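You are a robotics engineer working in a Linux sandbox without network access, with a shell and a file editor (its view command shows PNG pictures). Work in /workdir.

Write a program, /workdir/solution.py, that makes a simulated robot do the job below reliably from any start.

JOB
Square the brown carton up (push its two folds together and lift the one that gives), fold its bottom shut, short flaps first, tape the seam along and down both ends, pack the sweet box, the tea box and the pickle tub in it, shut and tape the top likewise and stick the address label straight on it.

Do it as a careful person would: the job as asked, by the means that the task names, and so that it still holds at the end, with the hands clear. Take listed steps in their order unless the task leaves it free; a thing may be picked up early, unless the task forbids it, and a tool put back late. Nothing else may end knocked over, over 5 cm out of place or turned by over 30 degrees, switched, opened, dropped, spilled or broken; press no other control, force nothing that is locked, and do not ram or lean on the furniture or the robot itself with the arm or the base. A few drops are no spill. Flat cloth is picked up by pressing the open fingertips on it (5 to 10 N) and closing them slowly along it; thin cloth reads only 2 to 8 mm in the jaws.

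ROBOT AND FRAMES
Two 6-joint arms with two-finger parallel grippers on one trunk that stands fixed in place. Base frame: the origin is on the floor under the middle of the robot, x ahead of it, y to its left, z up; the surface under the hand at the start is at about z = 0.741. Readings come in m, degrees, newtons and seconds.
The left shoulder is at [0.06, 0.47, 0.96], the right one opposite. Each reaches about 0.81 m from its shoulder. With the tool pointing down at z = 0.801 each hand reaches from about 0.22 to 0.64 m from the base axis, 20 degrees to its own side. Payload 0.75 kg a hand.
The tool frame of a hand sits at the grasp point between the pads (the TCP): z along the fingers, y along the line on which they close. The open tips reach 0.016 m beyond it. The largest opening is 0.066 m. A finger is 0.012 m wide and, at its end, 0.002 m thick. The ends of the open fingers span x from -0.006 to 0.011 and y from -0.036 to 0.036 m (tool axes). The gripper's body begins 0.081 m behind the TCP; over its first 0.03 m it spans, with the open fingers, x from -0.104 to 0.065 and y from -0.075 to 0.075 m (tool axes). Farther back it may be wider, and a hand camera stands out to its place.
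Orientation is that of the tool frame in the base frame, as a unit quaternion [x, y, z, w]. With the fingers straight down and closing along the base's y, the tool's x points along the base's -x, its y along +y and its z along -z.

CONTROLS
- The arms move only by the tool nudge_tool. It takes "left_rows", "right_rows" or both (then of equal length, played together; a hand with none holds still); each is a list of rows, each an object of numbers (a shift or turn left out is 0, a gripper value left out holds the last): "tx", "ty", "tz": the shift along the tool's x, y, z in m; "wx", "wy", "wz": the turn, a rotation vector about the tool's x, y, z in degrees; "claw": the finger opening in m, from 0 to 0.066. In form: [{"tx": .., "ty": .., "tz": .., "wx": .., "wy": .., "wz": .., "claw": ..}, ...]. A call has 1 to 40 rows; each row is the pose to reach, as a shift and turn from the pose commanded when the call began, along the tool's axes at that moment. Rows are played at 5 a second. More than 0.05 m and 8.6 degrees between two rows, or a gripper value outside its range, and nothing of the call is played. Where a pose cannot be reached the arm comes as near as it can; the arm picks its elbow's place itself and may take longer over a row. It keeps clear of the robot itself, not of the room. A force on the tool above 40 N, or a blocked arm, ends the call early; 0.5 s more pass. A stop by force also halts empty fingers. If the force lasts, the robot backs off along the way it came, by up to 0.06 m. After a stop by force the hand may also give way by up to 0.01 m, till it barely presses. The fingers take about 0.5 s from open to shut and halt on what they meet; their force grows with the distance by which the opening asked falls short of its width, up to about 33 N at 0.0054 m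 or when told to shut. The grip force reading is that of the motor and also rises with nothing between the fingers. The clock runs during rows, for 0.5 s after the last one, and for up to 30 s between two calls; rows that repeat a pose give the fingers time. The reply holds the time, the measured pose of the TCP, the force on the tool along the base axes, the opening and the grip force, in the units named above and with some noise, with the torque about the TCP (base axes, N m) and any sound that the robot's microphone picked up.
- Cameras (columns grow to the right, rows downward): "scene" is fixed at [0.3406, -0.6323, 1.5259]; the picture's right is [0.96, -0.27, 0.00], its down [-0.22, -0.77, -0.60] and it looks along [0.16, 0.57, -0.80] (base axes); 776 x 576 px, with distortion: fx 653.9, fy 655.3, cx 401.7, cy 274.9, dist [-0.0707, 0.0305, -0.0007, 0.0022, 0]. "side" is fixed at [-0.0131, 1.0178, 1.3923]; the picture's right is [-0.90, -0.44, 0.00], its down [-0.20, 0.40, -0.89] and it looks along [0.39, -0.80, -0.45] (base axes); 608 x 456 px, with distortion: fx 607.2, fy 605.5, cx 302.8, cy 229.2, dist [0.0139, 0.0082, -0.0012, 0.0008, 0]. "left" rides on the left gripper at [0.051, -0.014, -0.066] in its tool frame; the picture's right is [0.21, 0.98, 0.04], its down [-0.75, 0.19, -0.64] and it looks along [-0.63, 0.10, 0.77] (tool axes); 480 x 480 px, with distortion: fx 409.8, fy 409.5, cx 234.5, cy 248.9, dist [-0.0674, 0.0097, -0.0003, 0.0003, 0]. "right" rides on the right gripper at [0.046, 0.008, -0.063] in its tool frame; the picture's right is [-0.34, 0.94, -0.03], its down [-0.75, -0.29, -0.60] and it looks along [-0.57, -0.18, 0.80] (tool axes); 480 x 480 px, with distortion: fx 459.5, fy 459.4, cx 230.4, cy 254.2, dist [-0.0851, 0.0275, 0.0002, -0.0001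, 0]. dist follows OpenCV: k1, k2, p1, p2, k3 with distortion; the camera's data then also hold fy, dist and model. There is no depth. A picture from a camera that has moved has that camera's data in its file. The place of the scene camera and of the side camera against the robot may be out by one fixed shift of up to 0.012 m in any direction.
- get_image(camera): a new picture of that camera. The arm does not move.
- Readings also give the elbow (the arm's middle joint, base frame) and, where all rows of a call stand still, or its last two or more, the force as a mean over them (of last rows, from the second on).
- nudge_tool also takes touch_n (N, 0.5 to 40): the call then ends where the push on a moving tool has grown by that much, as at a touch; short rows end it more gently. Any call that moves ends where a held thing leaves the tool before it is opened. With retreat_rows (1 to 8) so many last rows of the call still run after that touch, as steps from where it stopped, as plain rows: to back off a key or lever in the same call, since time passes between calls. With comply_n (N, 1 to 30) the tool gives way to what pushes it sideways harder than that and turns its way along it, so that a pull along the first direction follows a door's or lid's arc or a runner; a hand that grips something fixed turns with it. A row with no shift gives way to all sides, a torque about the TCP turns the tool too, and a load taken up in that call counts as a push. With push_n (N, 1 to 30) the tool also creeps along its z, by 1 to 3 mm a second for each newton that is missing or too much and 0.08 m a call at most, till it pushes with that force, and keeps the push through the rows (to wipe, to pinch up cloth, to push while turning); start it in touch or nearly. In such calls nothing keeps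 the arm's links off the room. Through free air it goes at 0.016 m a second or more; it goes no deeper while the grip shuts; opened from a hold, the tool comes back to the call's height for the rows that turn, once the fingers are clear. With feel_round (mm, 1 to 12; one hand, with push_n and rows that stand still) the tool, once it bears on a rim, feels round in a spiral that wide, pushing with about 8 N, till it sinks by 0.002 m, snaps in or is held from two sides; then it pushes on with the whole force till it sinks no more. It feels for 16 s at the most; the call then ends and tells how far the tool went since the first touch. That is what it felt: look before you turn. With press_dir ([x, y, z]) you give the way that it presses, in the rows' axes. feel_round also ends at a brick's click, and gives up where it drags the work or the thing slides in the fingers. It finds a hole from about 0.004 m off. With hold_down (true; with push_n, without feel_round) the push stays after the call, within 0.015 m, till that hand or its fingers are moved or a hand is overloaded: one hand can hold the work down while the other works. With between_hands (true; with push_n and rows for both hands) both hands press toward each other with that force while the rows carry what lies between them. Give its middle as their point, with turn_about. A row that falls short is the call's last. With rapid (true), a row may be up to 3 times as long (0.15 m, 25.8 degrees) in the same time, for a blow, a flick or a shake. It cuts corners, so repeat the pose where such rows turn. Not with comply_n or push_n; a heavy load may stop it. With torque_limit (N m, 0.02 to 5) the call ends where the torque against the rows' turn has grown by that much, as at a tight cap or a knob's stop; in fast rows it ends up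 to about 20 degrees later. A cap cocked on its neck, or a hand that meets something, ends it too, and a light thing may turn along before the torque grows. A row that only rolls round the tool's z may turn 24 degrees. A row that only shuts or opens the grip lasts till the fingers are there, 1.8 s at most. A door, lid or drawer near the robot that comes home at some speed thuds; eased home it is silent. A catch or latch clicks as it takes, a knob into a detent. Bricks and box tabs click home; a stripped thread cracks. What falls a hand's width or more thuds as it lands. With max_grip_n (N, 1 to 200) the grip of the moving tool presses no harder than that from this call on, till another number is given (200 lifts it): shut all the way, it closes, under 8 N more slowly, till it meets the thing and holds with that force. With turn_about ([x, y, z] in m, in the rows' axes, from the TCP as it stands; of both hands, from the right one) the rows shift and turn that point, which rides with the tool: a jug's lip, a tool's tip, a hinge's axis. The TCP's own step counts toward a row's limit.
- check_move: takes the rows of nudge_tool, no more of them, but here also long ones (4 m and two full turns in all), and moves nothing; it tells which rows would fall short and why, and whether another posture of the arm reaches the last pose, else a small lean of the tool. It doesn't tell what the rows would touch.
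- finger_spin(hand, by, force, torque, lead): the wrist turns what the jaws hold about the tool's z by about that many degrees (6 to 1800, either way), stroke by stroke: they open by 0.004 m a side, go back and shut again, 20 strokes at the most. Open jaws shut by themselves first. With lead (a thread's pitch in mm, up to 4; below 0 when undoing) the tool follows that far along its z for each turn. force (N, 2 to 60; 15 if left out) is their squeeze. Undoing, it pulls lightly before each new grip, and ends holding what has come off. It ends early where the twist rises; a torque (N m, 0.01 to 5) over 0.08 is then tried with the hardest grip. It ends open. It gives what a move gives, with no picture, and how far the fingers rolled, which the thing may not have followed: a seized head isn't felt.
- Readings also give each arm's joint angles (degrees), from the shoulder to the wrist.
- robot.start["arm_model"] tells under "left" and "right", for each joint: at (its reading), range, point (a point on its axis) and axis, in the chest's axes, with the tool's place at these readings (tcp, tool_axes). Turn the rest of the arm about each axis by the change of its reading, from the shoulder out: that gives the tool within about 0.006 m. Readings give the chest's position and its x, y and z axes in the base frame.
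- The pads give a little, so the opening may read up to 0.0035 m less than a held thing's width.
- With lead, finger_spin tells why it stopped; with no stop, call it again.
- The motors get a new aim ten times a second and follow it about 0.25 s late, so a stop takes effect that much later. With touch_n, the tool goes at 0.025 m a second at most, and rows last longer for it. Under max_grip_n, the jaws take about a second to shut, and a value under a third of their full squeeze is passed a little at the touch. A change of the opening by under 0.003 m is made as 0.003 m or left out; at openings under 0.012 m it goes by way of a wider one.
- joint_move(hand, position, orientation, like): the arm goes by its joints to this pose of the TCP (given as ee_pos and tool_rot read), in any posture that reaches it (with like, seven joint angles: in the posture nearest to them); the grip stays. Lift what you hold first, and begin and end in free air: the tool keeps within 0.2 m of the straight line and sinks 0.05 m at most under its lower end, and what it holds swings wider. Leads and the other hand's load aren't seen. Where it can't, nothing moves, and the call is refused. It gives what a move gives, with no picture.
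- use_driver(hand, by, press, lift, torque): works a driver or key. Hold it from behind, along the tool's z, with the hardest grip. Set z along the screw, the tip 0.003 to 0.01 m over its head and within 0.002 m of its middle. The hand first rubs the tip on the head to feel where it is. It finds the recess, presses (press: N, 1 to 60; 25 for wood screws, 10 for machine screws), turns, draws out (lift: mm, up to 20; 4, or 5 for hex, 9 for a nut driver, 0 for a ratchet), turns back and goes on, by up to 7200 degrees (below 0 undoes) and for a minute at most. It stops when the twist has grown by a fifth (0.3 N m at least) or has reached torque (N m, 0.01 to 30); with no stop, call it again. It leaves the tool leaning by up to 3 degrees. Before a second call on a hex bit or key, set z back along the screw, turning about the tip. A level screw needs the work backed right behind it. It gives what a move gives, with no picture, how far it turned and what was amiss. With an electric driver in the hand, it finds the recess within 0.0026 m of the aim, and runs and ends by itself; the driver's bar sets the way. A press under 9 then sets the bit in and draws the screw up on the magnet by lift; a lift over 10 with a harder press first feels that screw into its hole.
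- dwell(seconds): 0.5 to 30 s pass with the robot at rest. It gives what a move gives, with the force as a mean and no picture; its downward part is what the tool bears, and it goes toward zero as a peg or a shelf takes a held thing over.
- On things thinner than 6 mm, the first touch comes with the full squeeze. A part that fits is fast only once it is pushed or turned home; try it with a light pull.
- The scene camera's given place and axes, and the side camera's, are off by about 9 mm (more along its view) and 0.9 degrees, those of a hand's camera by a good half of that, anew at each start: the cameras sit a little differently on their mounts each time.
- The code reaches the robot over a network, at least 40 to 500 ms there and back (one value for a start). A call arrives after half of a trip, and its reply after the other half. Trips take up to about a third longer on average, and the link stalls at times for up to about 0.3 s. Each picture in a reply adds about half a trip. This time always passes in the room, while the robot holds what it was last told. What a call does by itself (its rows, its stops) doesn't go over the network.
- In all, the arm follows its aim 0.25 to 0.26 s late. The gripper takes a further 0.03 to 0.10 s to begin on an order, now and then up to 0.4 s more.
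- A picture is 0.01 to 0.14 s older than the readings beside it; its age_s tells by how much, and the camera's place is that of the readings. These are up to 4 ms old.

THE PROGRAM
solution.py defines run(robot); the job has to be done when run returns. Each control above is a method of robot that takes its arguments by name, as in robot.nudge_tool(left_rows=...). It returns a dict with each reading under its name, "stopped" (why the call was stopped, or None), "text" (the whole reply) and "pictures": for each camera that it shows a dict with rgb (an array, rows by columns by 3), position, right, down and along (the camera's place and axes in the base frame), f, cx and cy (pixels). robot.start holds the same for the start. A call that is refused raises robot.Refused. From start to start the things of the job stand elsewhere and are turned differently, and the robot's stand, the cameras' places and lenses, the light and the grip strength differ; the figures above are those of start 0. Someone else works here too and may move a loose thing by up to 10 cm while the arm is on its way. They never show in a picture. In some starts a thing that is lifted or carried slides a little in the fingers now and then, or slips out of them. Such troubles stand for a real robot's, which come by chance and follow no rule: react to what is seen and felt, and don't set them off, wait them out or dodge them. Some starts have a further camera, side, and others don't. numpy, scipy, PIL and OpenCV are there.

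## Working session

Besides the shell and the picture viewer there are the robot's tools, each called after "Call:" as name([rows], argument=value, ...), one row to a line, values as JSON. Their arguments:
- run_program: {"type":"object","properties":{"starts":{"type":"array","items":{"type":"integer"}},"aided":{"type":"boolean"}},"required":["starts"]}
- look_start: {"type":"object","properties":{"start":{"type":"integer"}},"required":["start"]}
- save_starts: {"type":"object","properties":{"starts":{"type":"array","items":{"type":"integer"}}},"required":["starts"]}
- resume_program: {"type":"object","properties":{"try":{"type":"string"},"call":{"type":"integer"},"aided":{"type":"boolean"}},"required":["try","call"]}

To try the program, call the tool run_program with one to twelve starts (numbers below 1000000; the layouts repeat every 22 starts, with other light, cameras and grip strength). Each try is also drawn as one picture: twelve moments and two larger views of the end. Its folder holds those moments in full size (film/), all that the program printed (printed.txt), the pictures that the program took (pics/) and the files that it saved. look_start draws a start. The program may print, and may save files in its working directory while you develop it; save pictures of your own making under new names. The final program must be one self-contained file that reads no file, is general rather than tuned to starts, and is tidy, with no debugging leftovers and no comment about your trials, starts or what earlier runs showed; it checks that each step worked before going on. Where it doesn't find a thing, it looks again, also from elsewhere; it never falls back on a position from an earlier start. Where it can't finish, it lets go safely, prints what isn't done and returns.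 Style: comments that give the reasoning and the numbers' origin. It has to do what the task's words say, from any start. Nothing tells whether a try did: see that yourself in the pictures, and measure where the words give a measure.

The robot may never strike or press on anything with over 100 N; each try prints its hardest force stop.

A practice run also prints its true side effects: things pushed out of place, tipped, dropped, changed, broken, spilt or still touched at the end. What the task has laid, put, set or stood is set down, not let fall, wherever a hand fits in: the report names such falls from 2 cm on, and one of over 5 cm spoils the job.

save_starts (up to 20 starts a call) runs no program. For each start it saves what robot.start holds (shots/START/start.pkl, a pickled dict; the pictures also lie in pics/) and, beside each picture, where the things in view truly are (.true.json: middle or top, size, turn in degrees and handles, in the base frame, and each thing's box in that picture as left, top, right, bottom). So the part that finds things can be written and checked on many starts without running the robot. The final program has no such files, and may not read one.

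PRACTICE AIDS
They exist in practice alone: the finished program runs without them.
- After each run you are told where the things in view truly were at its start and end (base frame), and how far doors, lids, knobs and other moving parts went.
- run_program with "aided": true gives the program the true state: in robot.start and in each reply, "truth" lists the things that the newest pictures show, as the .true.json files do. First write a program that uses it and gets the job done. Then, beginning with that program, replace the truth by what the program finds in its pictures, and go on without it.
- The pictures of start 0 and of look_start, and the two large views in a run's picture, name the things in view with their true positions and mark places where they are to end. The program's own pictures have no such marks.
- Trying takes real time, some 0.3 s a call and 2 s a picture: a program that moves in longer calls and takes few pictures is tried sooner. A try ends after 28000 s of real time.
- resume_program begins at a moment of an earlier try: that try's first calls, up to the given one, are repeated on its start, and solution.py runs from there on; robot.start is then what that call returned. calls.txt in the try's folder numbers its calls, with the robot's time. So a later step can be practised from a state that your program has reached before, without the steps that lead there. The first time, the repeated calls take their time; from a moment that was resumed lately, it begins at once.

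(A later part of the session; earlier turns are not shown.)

View /workdir/v/a.png

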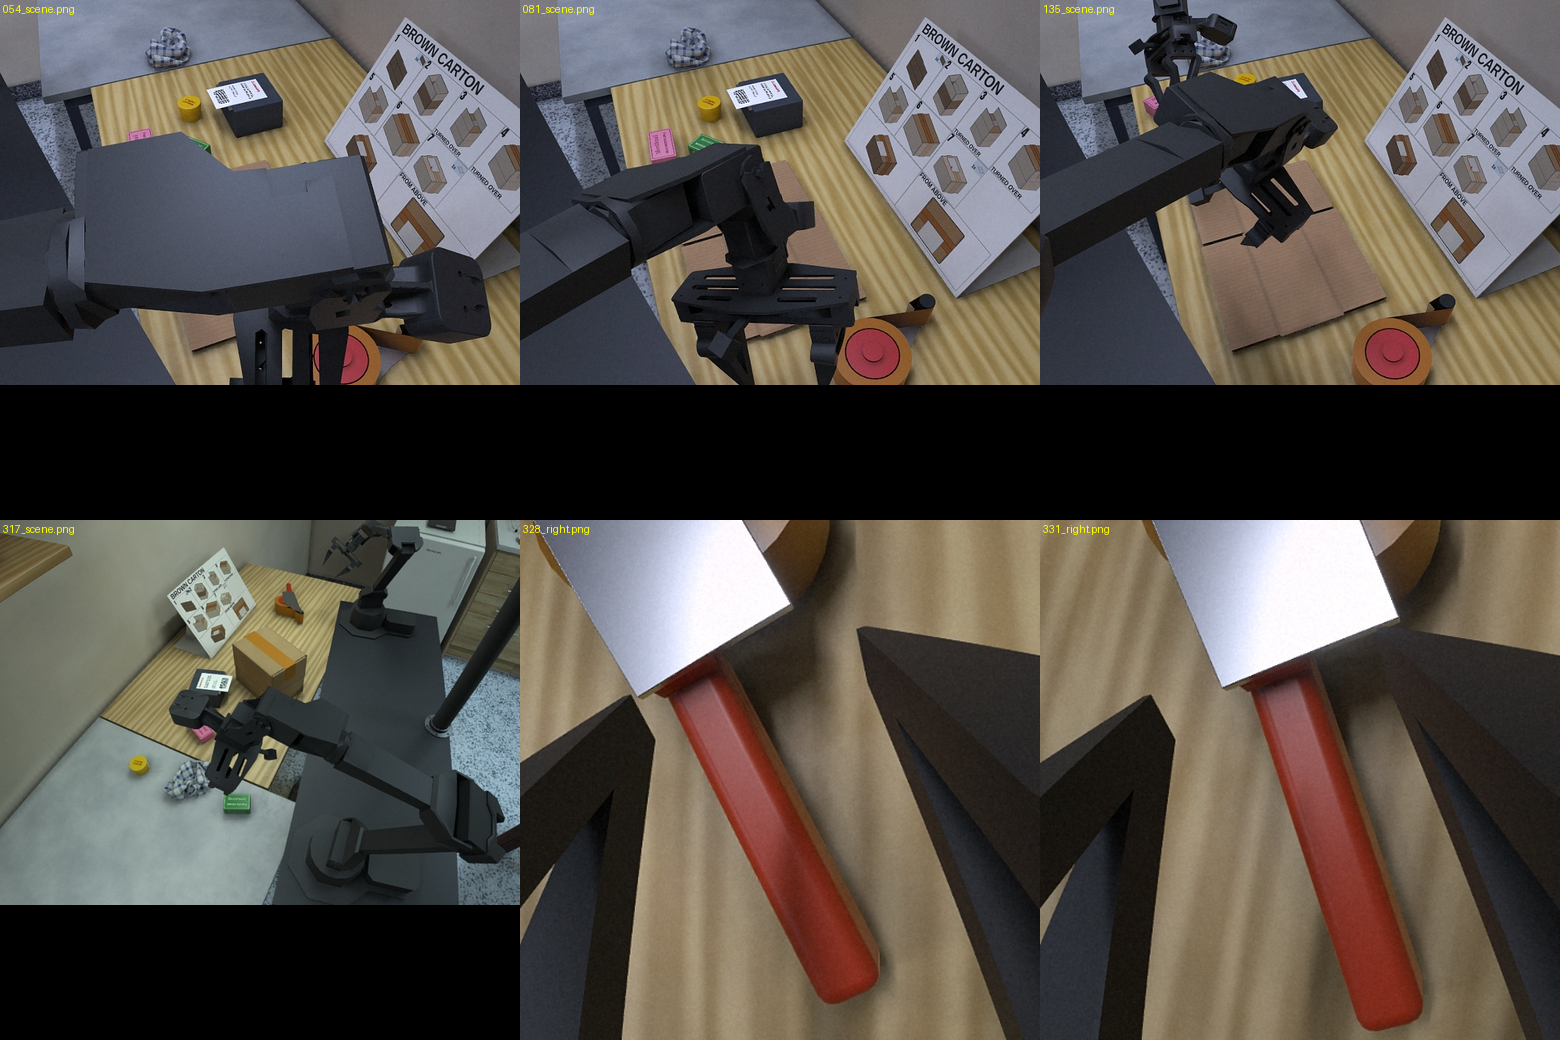

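```bash
cd /workdir && sed -n 1,215p src/e_find.py
```

```text
# ======================================================================== finding the things

TABLE = .741                    # the table's height as the task gives it, until it has been measured
FLAT = Carton(Pose(UP * BOARD))
FLAT_TOP = FLAT.boxes(without=[FRONT, RIGHT, *itertools.product((FRONT, RIGHT), (BOTTOM, TOP))])

# How far the robot's readings are expected to be out, in the order of Arm.errors, and the scene camera's.
ARM_DOUBT = np.concatenate([np.radians([.6, .6, .6, 3, 3, 3]), [.003] * 3, np.radians([.5] * 3), [.005] * 3, np.radians([.4] * 3)])
SCENE_DOUBT = np.concatenate([[.01] * 3, np.radians([1] * 3)])
# Swerve, dip and roll of the views that calibrate an arm. They differ widely, so that each joint's error shows.
SURVEY = ((-25, 60, 40), (30, 42, 100), (0, 80, 160), (-45, 38, 200), (30, 50, 260), (-30, 60, 330))


def flat_top(x):
    """The upper layer of the flat carton; x is its place and turn, then its height and two tilts."""
    x = np.concatenate([x, [TABLE, 0, 0][len(x) - 3:]])
    pose = Pose((x[0], x[1], x[3]), rot(UP, x[2]) @ from_vec(np.radians([x[4], x[5], 0])))
    return [b.moved(pose) for b in FLAT_TOP]


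def flat_in_view(view, guess, counts):
    """Where the flat carton seems to lie to a camera that is not calibrated, and its edges there; or None."""
    spans = (.032, .032, 8)
    x = [*scan([view], flat_top, around(guess, spans, counts), spans), TABLE]
    x = search([view], flat_top, x, (.012, .012, 2, .024), 9)[0]
    x, share, edges = polish([view], flat_top, [*x, 0, 0], (.03, .03, 6, .03, 6, 6), reaches=(12, 8, 5, 3, 2))
    return (x[:3], edges[0]) if share > .45 else None


def calibrate(body, views, guess):
    """Fit the errors of both arms and of the cameras, so that all views show the same flat carton.

    Gives the carton's place and the views that agree with it, or None if too few do.
    """
    sightings = [s for view in views if view.arm and (s := flat_in_view(view, guess, (3, 3, 2)))]
    if len(sightings) < 6:
        return None
    needed = .7 * len(sightings)
    first = np.append(np.median([x for x, _ in sightings], axis=0), TABLE)
    # From afar a crease passes for an edge, so the scene camera searches less than a flap's length round.
    sightings += [s for view in views if not view.arm and (s := flat_in_view(view, first[:3], (1, 1, 1)))]
    doubt = np.concatenate([ARM_DOUBT, ARM_DOUBT, SCENE_DOUBT, [.1, .1, 20, .01]])
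    edges = [e for _, e in sightings]

    def shape(z):
        body.left.errors, body.right.errors, body.scene_errors, change = np.split(z * doubt, [18, 36, 42])
        for view in views:
            view.place()
        return flat_top(first + change)

    def misses(z):
        plates = shape(z)
        return np.concatenate([e.misses(plates) for e in edges] + [1.5 * z])

    z = np.zeros(len(doubt))
    for scale, reach in ((20, 0), (3, 0), (1, 6), (1, 3), (.7, 2)):
        z = np.clip(least_squares(misses, z, loss='soft_l1', f_scale=scale, max_nfev=6).x, -4, 4)
        if reach:
            plates = shape(z)
            edges = [Edges(view, plates, reach).match() for view in views]
    good = [e.view for e in edges if e.share(plates) > .45 and (e.view.arm or np.abs(z[36:42]).max() < 3.5)]
    counts = [sum(view.arm is arm for view in good) for arm in body.arms]
    return (first + (z * doubt)[42:], good) if min(counts) >= 3 and sum(counts) > needed else None


class Bench:
    """What is known of the table and of the things on it."""

    def __init__(self, body):
        self.body, self.sight, self.height, self.carton = body, Sight(body), TABLE, None
        # The usual sizes; the true ones are measured.
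        self.goods = [Packet('sweet box', 'pink', (.1, .055, .036)), Packet('tea box', 'green', (.081, .05, .04)),
                      Tub('pickle tub', 'yellow', (.056, .056, .043))]
        self.label = Label('address label', 'white', (.114, .076, .075))
        self.gun = Gun('tape gun', 'red', (.07, .06, .055))

    def enter(self, thing, pose):
        thing.pose = pose
        self.body.things[thing.name] = thing.boxes()

    def enter_carton(self, carton):
        self.carton = carton
        self.body.things['carton'] = carton.boxes()
        return carton

    def patches(self, thing, views, bar):
        """(view, outline, middle, area) of the patches that may belong to the thing."""
        top = self.height + thing.size[2]
        taken = self.body.solids(without=[name for name in self.body.things if name == thing.name or name not in ('leaflet', 'counter', 'tape gun')])
        return [(view, *patch) for view in views for patch in self.sight.patches(view, thing.colour, bar, top)
                if .15 < patch[2] / thing.area < 4.5 and taken.distance(np.array([[*patch[1], top]]))[0] > .005]

    def fit(self, thing, patches, guess, doubt):
        """The pose near the guess (x, y, yaw) that explains the patches there, on how many whole outlines it rests, and a score."""
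        def corners(x):
            return placed((x[0], x[1], self.height), x[2]) @ thing.corners(x[3:])

        radius = np.linalg.norm(thing.corners(thing.size)[:, :2], axis=1).max() + .01
        near = [patch for patch in patches if norm(patch[2] - guess[:2]) < radius]
        sightings = [(view, np.concatenate([patch[1] for patch in group])) for view, group in itertools.groupby(near, lambda patch: patch[0])]
        blinds = [b for name, boxes in self.body.things.items() if name not in (thing.name, 'table', 'counter') for b in boxes]
        while sightings:
            x, misses, seen = fit_outline(sightings, corners, thing.faint, [*guess, *thing.size], [*doubt, *[thing.size_doubt] * 3], blinds)
            if misses.max() < thing.roughness:
                return placed((x[0], x[1], self.height), x[2]), seen.sum(), seen @ (thing.roughness - misses + .0005)
            del sightings[misses.argmax()]
        return None, 0., 0.

    def spot(self, thing, views, bar=0):
        """Find the thing anywhere in the views and note its place; False if they do not show it well."""
        patches = self.patches(thing, views, bar)

        def support(middle):
            return sum(max([min(area / thing.area, 1) for v, _, m, area in patches if v is view and norm(m - middle) < .04] + [0])
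                       for view in views)

        fits, tried = [], []
        for middle in sorted((patch[2] for patch in patches), key=support, reverse=True):
            if len(tried) < 4 and all(norm(middle - m) > .04 for m in tried):
                tried.append(middle)
                fits += [self.fit(thing, patches, [*middle, yaw], (.1, .1, 200)) for yaw in np.arange(-60, min(thing.period - 60, 90), 60)]
        fits = [(score, pose) for pose, seen, score in fits if seen > .7]
        if fits:
            pose = max(fits, key=lambda fit: fit[0])[1]
            self.enter(thing, placed(pose.p, wrap(azimuth(pose.R[:, 0]), thing.period)))
        return bool(fits) or not bar and self.spot(thing, views, 1)

    def confirm(self, thing, view):
        """Whether a close view shows the thing about where it is thought to be. Its place is refined by that."""
        for bar in (0, 1):
            pose, seen, _ = self.fit(thing, self.patches(thing, [view], bar), [*thing.pose.p[:2], azimuth(thing.pose.R[:, 0])], (.01, .01, 5))
            if seen > .05:
                self.enter(thing, pose)
                return True
        return False

    def lies_still(self, thing, view):
        """Whether a view from too near to show its outline has the thing's colour where its top should be."""
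        return self.sight.share(view, thing.colour, thing.pose @ thing.top()) > .42

    def seek(self, thing, arm, views=()):
        """Look for the thing where it was last, then from higher up and all over the table."""
        if views and self.spot(thing, views):
            return
        views = []
        looks = [(arm, thing.pose @ thing.middle, *way) for way in ((.33, 0, 65), (.42, 25, 55))] if thing.pose else []
        for hand in (arm, self.body.other(arm)):
            looks += [(hand, np.array([x, y * SIDE[hand.hand], self.height]), .45, swerve, 60)
                      for x, y, swerve in ((.42, .2, -20), (.55, .1, 20), (.35, .05, 0), (.5, .4, 0), (.4, .6, 0))]
        for look in looks:
            with suppress(NoRoom):
                views = [self.sight.look(*look), *views[:1]]
                if self.spot(thing, views + self.sight.overview()):
                    return
        raise Failed(f'the {thing.name} is nowhere to be seen')

    def track(self, views, shift=.015, corners=None, flaps=None):
        """Fit the carton's place to the views; also its corner, within (least, most), and some flaps, each near one of its given angles."""
        last, flaps = self.carton, flaps or {}
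        unsure = [4 + list(last.flaps).index(key) for key in flaps]
        sure = [k for k in range(12) if k not in unsure]

        def carton_at(x):
            carton = last.at(last.pose, x[3])
            carton.pose = carton.pose.shifted(level(last.middle - carton.middle)).turned(UP, x[2], last.middle).shifted([x[0], x[1], x[4]])
            carton.flaps.update(zip(flaps, x[5:]))
            return carton

        def shape(x):
            return carton_at(x).boxes()

        def ranked(seeds, spans, count, only):
            return [x for x, _ in sorted((search(views, shape, x, spans, count, only=only) for x in seeds), key=lambda found: -found[1])]

        def refined(x, only):
            x = ranked([x], .35 * spans, 7, only)[0]
            for k, angles in enumerate(flaps.values()):
                swing = np.eye(len(x))[5 + k]
                found = [search(views, shape, x + swing * (angle - angles[0]), 9 * swing, 11, only=[unsure[k]]) for angle in angles]
                # A flap that is seen edge on gives no evidence, so the first angle holds unless another is clearly better.
                x = max(found, key=lambda fit: fit[1] + 8 * (fit is found[0]))[0]
            return polish(views, shape, x, [*spans[:4], .002] + [5] * len(flaps), reaches=(5, 3, 2))[:2]

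        low, high = corners or (last.corner, last.corner)
        x = np.array([0, 0, 0, (low + high) / 2, 0, *(angles[0] for angles in flaps.values())])
        spans = np.array([.016, .016, 7, min(8, (high - low) / 2), 0] + [0] * len(flaps))
        n = int(np.ceil(shift / .016))
        seeds = around(x, spans, [n, n, min(n, 3), int((high - low) / 16.1) + 1] + [1] * (len(x) - 4))
        x, share = max((refined(x, only) for only in [None] + [sure] * bool(flaps) for x in ranked(seeds, spans, 7, only)[:3]), key=lambda fit: fit[1])
        self.share = share
        return self.enter_carton(carton_at(x)) if share > .33 else None

    def watch(self, arms, shift=.015, corners=None, flaps=None):
        """Find the carton with the scene camera and those of the given arms; failing that, from other sides and farther round."""
        for distance, swerve, dip in ((.36, 0, 55), (.42, 30, 50), (.5, -20, 60)):
            views = []
            for arm in arms:
                with suppress(NoRoom):
                    views.append(self.sight.look(arm, self.carton.middle + .02 * UP, distance, swerve, dip))
            if self.track(views + self.sight.overview(), shift, corners, flaps):
                return self.carton
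            shift = min(4 * shift, .11)
        raise Failed('the carton is not to be seen as it should be')

    def shows_bare(self, views, normal, spots):
        """Whether one of the spots, in the lid's axes, looks like the card beside it in each view. Tape is yellower, or it shines."""
        lid = self.carton.lid
        rows, seen = [lid @ (spots + EY * y) for y in (0, -.05, .05)], [np.full(len(spots), np.nan)]
        for view in views:
            if unit(view.pose.p - rows[0].mean(0)) @ lid.R @ normal > .2:
                on, *beside = (self.sight.tones(view, row) for row in rows)
                yellower, lighter = np.fmax(*((on - card)[:, 1:].sum(1) for card in beside)), np.fmin(*((on - card)[:, 0] for card in beside))
                seen.append(np.fmax(yellower + np.maximum(lighter, 0), lighter / 2))
```

```bash
cd /workdir && sed -n 125,177p src/c_things.py; sed -n '/^GUN_HOLD/,/^def rolling/p' src/f_moves.py; ./py an/calls.py 081_start86/ 303 310 gun | cut -c1-220; sed -n '/    def overview/,/^    def [a-z_]*(/p;/    def share/,/^    def [a-z_]*(/p' src/d_sight.py
```

```text
        return [Box(pose or self.pose, (-x / 2, x / 2), (-y / 2, y / 2), (0, z))]


class Packet(Thing):
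    period = 180.

    def corners(self, size):
        return block((-.5, .5), (-.5, .5), (0, 1)) * size


class Tub(Thing):
    period, faint = 30., 30

    def corners(self, size):
        return np.concatenate([disc(UP * size[2] * h, size[0] * r) for h, r in ((0, .45), (.75, .5), (1, .5))])

    def boxes(self, pose=None):
        return drum(pose or self.pose, self.size[0] / 2, (0, self.size[2]))


class Label(Thing):
    """The label on its feeder; x points from its free end to the feeder's back."""

    period, size_doubt = 180., .0003

    def corners(self, size):
        return block((-.5, .5), (-.5, .5), (1,)) * size

    def boxes(self, pose=None):
        return [Box(pose or self.pose, (-.035, .087), (-.061, .061), (0, self.size[2])),
                Box(pose or self.pose, (-.057, 0), (-.038, .038), self.size[2] + np.array([-.002, 0]))]


class Gun(Thing):
    """The tape gun, lying on its side; x runs from the handle to the nose. Its red parts are the hub and the handle."""

    roughness = .0036

    def corners(self, size):
        return np.concatenate([disc(np.array([.037, .0095, .056]), .037), block((-.153, -.03), (-.026, -.008), (.016, .043))])

    def top(self):
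        return block(np.linspace(-.11, -.035, 12), (-.021, -.017, -.013), (.043,))

    def boxes(self, pose=None):
        pose = pose or self.pose
        return [Box(pose, (-.153, -.02), (-.027, -.007), (.012, .046)), Box(pose, (.09, .153), (-.062, .02), (0, .058)),
                *drum(pose @ Pose((.037, .0095, 0)), .055, (0, .055))]


def leaflet_sheet(x):
    """An A3 sheet that leans back, given by the middle and the heading of its lower edge, and the table's height."""
    return [Box(Pose((x[0], x[1], x[3]), rot(UP, x[2]) @ rot(EY, -62)), (0, .297), (-.21, .21), (0, .001))]
GUN_HOLD = Pose((-.036, -.017, .020), pointing(EX, 42))
HANDLE = .022                       # its width in the jaws
WALL, ROOF = END + ROLLER_RADIUS, BOARD / 2 + ROLLER_RADIUS     # the roller's middle when it runs on an end wall, and on the lid
HOVER = .075, ROOF + .026           # where it is held over the seam for the left hand's camera
HANG = np.array([0, .0095, -.0035])     # by so much it hangs beside its reading there, as a rule
TAIL = .048                         # the leaflet shows the tape about 5 cm down the ends


def taking_gun(pose):
    hold = pose @ GUN_HOLD
    return Move('right', .04, [(0, [lifted(hold.back(.07), .05), hold.back(.04), hold, lifted(hold.back(.03), .04)])], ['tape gun'], ['table'], least=.002)


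def shifting_gun(pose, goal):
    """The hand takes the handle from above and slides the gun over the table."""
    options = []
    for dip, roll, x, askew in itertools.product((80, 70, 95, 110, 50), (180, 0), (-.085, -.06), (0, 20, -20)):
        way = [pose.toward(goal, t) @ Pose((x, -.017, .031), pointing(heading(askew * (t == 0)), dip, roll)) for t in (0, .5, 1)]
        if dip > 60 or not roll:
            options.append((abs(dip - 80) * 2e-4 + x * .1 + abs(askew) * 5e-4, [lifted(way[0], .06), *way, lifted(way[-1], .05)]))
    return Move('right', .048, options, ['tape gun'], ['table'])


def rolling(lid, x, z, slope):
303 n r10 [180,29,1027] F[0,-1,-8] w23 C[332,-191,857] y-35 t90 w89 [90,90,90,90] gun[193,0,1019] y-35 t90  
304 n l10 [417,-37,966] F[9,-9,0] w48 C[332,-190,857] y-35 t90 w89 [90,90,90,90] gun[194,0,1019] y-35 t90  
305 j l0 [303,454,1142] F[2,-2,4] w48 C[332,-190,857] y-35 t90 w89 [90,90,90,90] gun[194,0,1019] y-35 t90  
306 n r21 [489,-199,1121] F[-7,-3,-9] w23 C[332,-190,857] y-35 t90 w89 [90,90,90,90] gun[496,-223,1100] y91 t92  
307 j r0 [474,-393,1092] F[8,0,-3] w22 C[332,-190,857] y-35 t90 w? [90,90,90,90] gun[463,-407,1067] y125 t88  
308 j r0 [456,-540,928] F[0,1,-3] w0 C[332,-190,857] y-35 t90 w? [?,90,90,?] gun[431,-644,763] y108 t180 thud stopped (right hand): the held thing left the tool; the commanded pose
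309 n r2 [456,-545,928] F[2,-1,-1] w0 C[332,-190,857] y-35 t90 w? [?,90,90,?] gun[425,-650,758] y107 t176  
310 n r4 [456,-545,928] F[5,-1,0] w25 C[332,-190,857] y-35 t90 w? [?,90,90,?] gun[425,-650,758] y107 t176  
    def share(self, plates):
        return self.hits(plates).sum() / (len(self.found) + 8)


GRAIN = .6          # the evidence that a picture's grain gives by itself


def search(views, shape, x, spans, count, looks=warm, only=None):
    """The best of a grid of `count` values for each of shape's numbers, within `spans` of x, and its score."""
    x, spans = np.array(x, float), np.array(spans, float)
    steps = np.diag(spans)[spans > 0]
    grid = np.array(list(itertools.product(np.linspace(-1, 1, count), repeat=len(steps))), np.float32)
    scores = -1e-3 * (grid ** 2).sum(1)
    for view in views:
        edges = Edges(view, shape(x), 1, looks, only)
        if len(edges.index):
            slopes = np.array([edges.shifts(shape(x + .1 * step)) * 10 for step in steps], np.float32)
            edges = Edges(view, shape(x), int(min(np.abs(slopes).sum(0).max(), 110)) + 1, looks, only)
            slack = int(np.median(np.linalg.norm(slopes, axis=0)) / (count - 1) + 1.5)
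            evidence = np.maximum(cv2.dilate(edges.evidence, np.ones((1, 2 * slack + 1))), GRAIN) - GRAIN
            shifts = np.clip((grid @ slopes + edges.reach + .5).astype(int), 0, 2 * edges.reach)
            scores += np.minimum(evidence, 1.5)[np.arange(len(evidence)), shifts].sum(1)
    return x + grid[scores.argmax()] @ steps, float(scores.max())


def scan(views, shape, seeds, spans, looks=warm):
    """The best place among those within `spans` of any seed."""
    def best(places, spans, keep):
    def overview(self):
        """A list with a picture by the scene camera, if that could be calibrated."""
        return [self.picture()] if None in self.casts else []

    def look(self, arm, target, distance, swerve=0., dip=60., roll=None):
    def share(self, view, colour, points):
        """Of those points that the view shows, the share that has this colour."""
        x, y = view.pixels(points[view.sees(points)]).astype(int).T
        return ((self.coloured(view, colour, 0) | self.coloured(view, colour, 1))[y, x].sum() + 1) / (len(x) + 1)

    def patches(self, view, colour, bar, height):
```

```bash
cd /workdir && sed -n '/^def on_flap/,/^def closing_force/p;/^def long_fold/,/^def far_long/p' src/f_moves.py; grep -n "^JOINT_\|^ROLLER" src/*.py; sed -n '/^def pointing/,/^def [a-z_]*(/p;/^def between/,/^def [a-z_]*(/p' src/a_geom.py; sed -n '/    def tones/,/    def share/p;/    def patches/,$p' src/d_sight.py; ./py an/calls.py 081_start52/ 543 544 top both | cut -c1-200;  ./py an/calls.py 081_start64/ 492 493 top both | cut -c1-200; ./py an/nl.py '081*' | grep " 29 "
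```

```text
def on_flap(lid, side, angle, out, along=0.):
    """The point on the flap's outer face that lies `out` from its crease."""
    crease = side * (LENGTH + BOARD) / 2 - UP * BOARD + EY * along if is_short(side) else side * (WIDTH + BOARD) / 2 + EX * along
    return lid @ (crease + out * (cosd(angle) * UP - sind(angle) * side) + BOARD / 2 * (cosd(angle) * side + sind(angle) * UP))


def folding_force(lid, side, angle, out, rest=0.):
    """What bends the flap so far. A short crease gives at 0.3 to 0.4 N m: after 10 degrees when new, later once it has been bent."""
    torque = (.3 + .1 * abs(angle) / 90) * (1 if is_short(side) else LENGTH / WIDTH)
    share = np.clip((angle - rest) / (SPRING + 10 if abs(rest) > 15 else 10), -1, 1)
    return -torque * share / out * lid.R @ (cosd(angle) * side + sind(angle) * UP)


def closing_force(lid, side, angle, out, rest):
def long_fold(rest):
    """Angles and distances from the crease at which to push a long flap. While it leans outward, only its edge can be reached."""
    angles = np.linspace(rest, 90, 12)
    return list(zip(angles, np.interp(angles, [-25, 0, 40, 90], [.07, .06, .06, .054])))


def far_long(lid, rest):
src/a_geom.py:192:JOINT_LOW = np.radians([-175, -104, 2, -175, -105, -175])
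src/a_geom.py:193:JOINT_HIGH = np.radians([175, 70, 178, 175, 126, 175])
src/f_moves.py:283:ROLLER, ROLLER_RADIUS = np.array([.140, -.049, .029]), .012
def pointing(toward, dip, roll=0.):
    """Tool axes: fingers along the level direction `toward`, `dip` degrees below level.

    At roll 0 the hand's camera is on top (or ahead, for a dip of 90); at 180 underneath.
    """
    d = unit(level(toward))
    return axes_zx(d * cosd(dip) - UP * sind(dip), d * sind(dip) + UP * cosd(dip)) @ rot(UP, roll)


class Pose:
    """A place and axes. `a @ b` chains poses, `a @ points` maps points."""

    def __init__(self, p=(0., 0., 0.), R=np.eye(3)):
        self.p, self.R = np.array(p, float), np.array(R, float)

    def __matmul__(self, other):
        if isinstance(other, Pose):
            return Pose(self.p + self.R @ other.p, self.R @ other.R)
        return np.asarray(other, float) @ self.R.T + self.p

    def inv(self):
        return Pose(-self.p @ self.R, self.R.T)

    def shifted(self, v):
        return Pose(self.p + v, self.R)

    def back(self, distance):
        """Drawn back along its own z."""
        return self.shifted(-distance * self.R[:, 2])

    def turned(self, axis, deg, about):
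        R = rot(axis, deg)
        return Pose(about + R @ (self.p - about), R @ self.R)

    def toward(self, other, share):
        return Pose(self.p + share * (other.p - self.p), self.R @ from_vec(share * to_vec(self.R.T @ other.R)))

    def angle_to(self, other):
        return float(np.degrees(np.arccos(np.clip((np.sum(self.R * other.R) - 1) / 2, -1, 1))))


def placed(p, yaw):
def between(poses, step, turn):
    """The poses, filled in so that no two neighbours differ by more than step (m) and turn (degrees)."""
    out = [poses[0]]
    for a, b in zip(poses, poses[1:]):
        n = int(np.ceil(max(norm(b.p - a.p) / step, a.angle_to(b) / turn, 1.) - 1e-6))
        out += [a.toward(b, k / n) for k in range(1, n)] + [b]
    return out


class Box:
    """A block, given by its extents along the axes of a pose."""

    def __init__(self, pose, x, y, z):
        low, high = np.sort([x, y, z], axis=1).T
        self.pose, self.half = Pose(pose @ ((low + high) / 2), pose.R), (high - low) / 2

    def moved(self, pose):
        return Box(pose @ self.pose, *zip(-self.half, self.half))

    def skin(self, step=.016):
        """Points that cover the faces."""
        ticks = [np.linspace(-h, h, int(np.ceil(2 * h / step)) + 1) for h in self.half]
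        grid = np.stack(np.meshgrid(*ticks), -1).reshape(-1, 3)
        return self.pose @ grid[(np.abs(grid) > self.half - 1e-9).any(1)]


def skin_of(boxes):
    def tones_at(self, pixels):
        flat = pixels.reshape(len(pixels), -1, 2).astype(np.float32)
        tones = cv2.remap(self.tones, flat, None, cv2.INTER_LINEAR, borderMode=cv2.BORDER_CONSTANT, borderValue=(np.nan,) * 3)
        return tones.reshape(*pixels.shape[:-1], 3)

    def sees(self, points, boxes=(), margin=.003):
        """Whether each point lies in the picture, hidden neither by the robot nor by the boxes."""
        at = self.pixels(points)
        seen = ((at > 4) & (at < self.size - 5)).all(1) & ~self.robot.hide(self.pose.p, points, margin)
        return seen & ~Solids(boxes).hide(self.pose.p, points, -.0003) if len(boxes) else seen


def warm(tones):
    """Card, tape and wood, as against the robot, the floor and paper."""
    return (tones[..., 1] + tones[..., 2] > .18) & (tones[..., 1] > -.15) & (tones[..., 2] > .02)


def pale(tones):
    return (np.abs(tones[..., 1:]).max(-1) < .22) & (tones[..., 0] > 4.4)


@lru_cache(maxsize=None)
def rim(half_x, half_y):
    """A rectangle's edges in pieces of about 2 cm, each as its start, its end and a point 1 mm inside."""
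    corners = np.array([(1, 1, 0), (-1, 1, 0), (-1, -1, 0), (1, -1, 0)]) * [half_x, half_y, 0]
    pieces = []
    for a, b in zip(corners, np.roll(corners, -1, 0)):
        n = max(1, round(norm(b - a) / .022))
        pieces += [a + np.outer(k + np.array([.1, .9, .5]), b - a) / n + np.outer([0, 0, .001], np.cross(UP, unit(b - a)))
                   for k in range(n)]
    return np.array(pieces)


class Edges:
    """The pieces of edge that a view should show of some plates, and how much each shift of a
    piece across itself, by up to `reach` pixels, looks like the end of an even face."""

    def __init__(self, view, plates, reach, looks=warm, only=None):
        self.view, self.reach = view, reach
        local, index = [np.zeros((0, 3, 3))], []
        for k in range(len(plates)) if only is None else only:
            facing = unit(view.pose.p - plates[k].pose.p) @ plates[k].pose.R[:, 2]
            if abs(facing) > .12:
                local.append(rim(*plates[k].half[:2].round(4)) + UP * np.sign(facing) * plates[k].half[2])
                index += [k] * len(local[-1])
        self.local, self.index = np.concatenate(local), np.array(index, int)
        if index:
            start, end, inside = self.points(plates).transpose(1, 0, 2)
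            # Where the face runs on into the next plate, as over an unbent crease, there is no edge to see.
            seen = view.sees(inside, plates) & (np.abs(Solids(plates).distance(2.5 * (start + end) - 4 * inside)) > .0005)
            self.local, self.index = self.local[seen], self.index[seen]
        start, end, inside = view.pixels(self.points(plates)).transpose(1, 0, 2)
        self.middle, normal = (start + end) / 2, (end - start)[:, ::-1] * [1, -1]
        normal *= np.sign(((self.middle - inside) * normal).sum(1, keepdims=True))
        self.normal = normal / (np.linalg.norm(normal, axis=1, keepdims=True) + 1e-9)
        self.evidence = np.zeros((0, 2 * reach + 1), np.float32)
        if len(start):
            along = start[:, None] + np.linspace(0, 1, 7)[:, None] * (end - start)[:, None]
            profile = view.tones_at(along[:, :, None] + np.arange(-reach - 7, reach + 2)[:, None] * self.normal[:, None, None]).mean(1)
            at = {k: profile[:, 7 + k:8 + k + 2 * reach] for k in range(-7, 2)}
            step, uneven = (np.linalg.norm(d * [1, 3, 2], axis=2)
                            for d in (at[1] - at[-1], (at[-2] + at[-3]) / 2 - (at[-5] + at[-6] + at[-7]) / 3))
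            # Asking for an even inside passes over the wood's grain and the far side of the board's cut edge.
            self.evidence = np.nan_to_num(np.log1p(step / .03) * np.exp(-(uneven / (.06 + .2 * step)) ** 2)
                                          * looks(at[-3])).astype(np.float32)

    def points(self, plates):
        R, p = np.array([b.pose.R for b in plates]), np.array([b.pose.p for b in plates])
        return self.local @ R[self.index].transpose(0, 2, 1) + p[self.index, None]

    def shifts(self, plates):
        return ((self.view.pixels(self.points(plates)[:, :2]).mean(1) - self.middle) * self.normal).sum(1)

    def match(self):
        """Each piece's best shift, to a fraction of a pixel, and a weight for it."""
        k = np.clip(self.evidence.argmax(1), 1, 2 * self.reach - 1)
        a, b, c = (self.evidence[np.arange(len(k)), k + d] for d in (-1, 0, 1))
        self.found = k - self.reach + np.clip(.5 * (a - c) / np.minimum(a - 2 * b + c, -1e-6), -.5, .5)
        self.weight = np.clip(b - GRAIN, 0, 1) * (b >= a) * (b >= c)
        return self

    def misses(self, plates):
        return (self.shifts(plates) - self.found) * self.weight

    def hits(self, plates):
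        return (self.weight > .25) & (np.abs(self.shifts(plates) - self.found) < 1.3)

    def share(self, plates):
    def tones(self, view, points):
        """The tones of the points without the camera's cast; not a number where the view does not show them."""
        return np.where(view.sees(points)[:, None], view.tones_at(view.pixels(points)) - self.casts.get(view.arm, 0), np.nan)

    def learn_casts(self, views, card):
        """From points that lie on the carton."""
        for arm in {view.arm for view in views} - set(self.casts):
            seen = np.concatenate([self.tones(view, card) for view in views if view.arm is arm])
            self.casts[arm] = (np.nanmedian([*seen, CARD_TONE], axis=0) - CARD_TONE) * [0, 1, 1]

    def coloured(self, view, colour, bar):
        """A mask of the pixels that have this colour. Glare pales things and they tint what is near, so there are two bars, 0 and 1."""
        light, red, yellow = cv2.split(cv2.GaussianBlur(view.tones, (0, 0), .7) - np.float32(self.casts.get(view.arm, 0)))
        lit = light > 3.2
        if colour == 'green':
            return lit & (.15 * yellow - red > (.12, .28)[bar]) & (yellow > .06)
        if colour == 'pink':
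            return lit & (red - yellow > (.3, .12)[bar]) & (red > .1) & (red < .78)
        if colour == 'red':
            return lit & (red - .25 * yellow > (.55, .42)[bar])
        # The exposure follows the scene, so brightness is judged against that of wood and card.
        table = warm(view.tones)
        light = light - (np.percentile(light[table], 70) if table.mean() > .02 else 4.9)
        if colour == 'white':
            return (np.maximum(np.abs(red) / .13, np.abs(yellow) / .16) < (1, 1.4)[bar]) & (light > (-.1, .15)[bar])
        # Yellow; where the lamp glares on it, it is nearly white.
        return lit & (red > -.03) & (red < .17 + .2 * yellow) & (np.maximum(yellow - self.wood, 0) / .14 + np.maximum(light, 0) / .33 > (1, 1.8)[bar])

    def share(self, view, colour, points):
    def patches(self, view, colour, bar, height):
        """For each patch of that colour: its outline in pixels, and the middle and area that it has if it lies at that height."""
        mask = cv2.morphologyEx(self.coloured(view, colour, bar).astype(np.uint8), cv2.MORPH_CLOSE, np.ones((3, 3)))
        mask = cv2.morphologyEx(mask, cv2.MORPH_OPEN, np.ones((3, 3)))
        for contour in filter(lambda c: cv2.contourArea(c) > 60, cv2.findContours(mask, cv2.RETR_EXTERNAL, cv2.CHAIN_APPROX_NONE)[0]):
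            # The dark fingers can take on any colour.
            contour = contour[~view.robot.hide(view.pose.p, view.ground(contour[:, 0].astype(float), height), -.001)]
            if len(contour) > 20:
                pixels = cv2.convexHull(contour)[:, 0].astype(float)
                shape = cv2.moments(view.ground(pixels, height)[:, :2].astype(np.float32) * 1e3)
                if shape['m00'] > 0:
                    yield pixels, np.array([shape['m10'], shape['m01']]) / shape['m00'] / 1e3, shape['m00'] / 1e6
543 j l0 [315,-87,849] F[-4,8,22] w0 r0 [189,-219,891] F[-2,1,3] w0 C[271,-203,794] y125 t90 w? [90,90,-44,90]  
544 n l29 [315,-88,849] F[-2,1,4] w0 r29 [301,-146,852] F[1,0,1] w1 C[271,-203,794] y125 t90 w? [90,90,90,90]  stopped in row 29 (right hand): the force on the tool passed its limit
492 j l0 [341,-83,836] F[-5,10,21] w0 r0 [291,-263,878] F[0,1,2] w0 C[349,-211,783] y145 t90 w? [90,90,-46,90]  
493 n l29 [342,-83,836] F[0,1,4] w0 r29 [365,-152,843] F[1,0,2] w0 C[351,-212,783] y146 t90 w90 [90,90,90,90]  stopped in row 29 (right hand): the force on the tool passed its limit
081_start33 515 29 [-8,-7,19] [-8,-7,19] 22 L [-5,11,22] [-6,18,29] 35 z 55 
081_start47 473 29 [-13,-15,25] [-12,-15,26] 33 L [-4,5,23] [-7,15,29] 33 z 59 
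081_start73 525 29 [-7,-6,18] [-5,-7,20] 21 L [-3,3,21] [-6,16,29] 34 z 56 
081_start74 702 29 [-12,-14,30] [-12,-14,28] 33 L [-4,4,20] [-6,15,28] 33 z 57 
081_start76 503 29 [-14,-13,23] [-14,-12,22] 28 L [-7,8,22] [-6,10,27] 30 z 55 
081_start81 490 29 [-10,-13,23] [-10,-13,23] 28 L [-4,6,20] [-4,13,28] 31 z 59 
081_start82 546 29 [-8,-11,24] [-10,-12,24] 29 L [-5,4,22] [-5,11,26] 29 z 58 
081_start90 490 29 [-10,-12,28] [-9,-12,26] 29 L [-4,5,23] [-6,19,30] 36 z 57 
```

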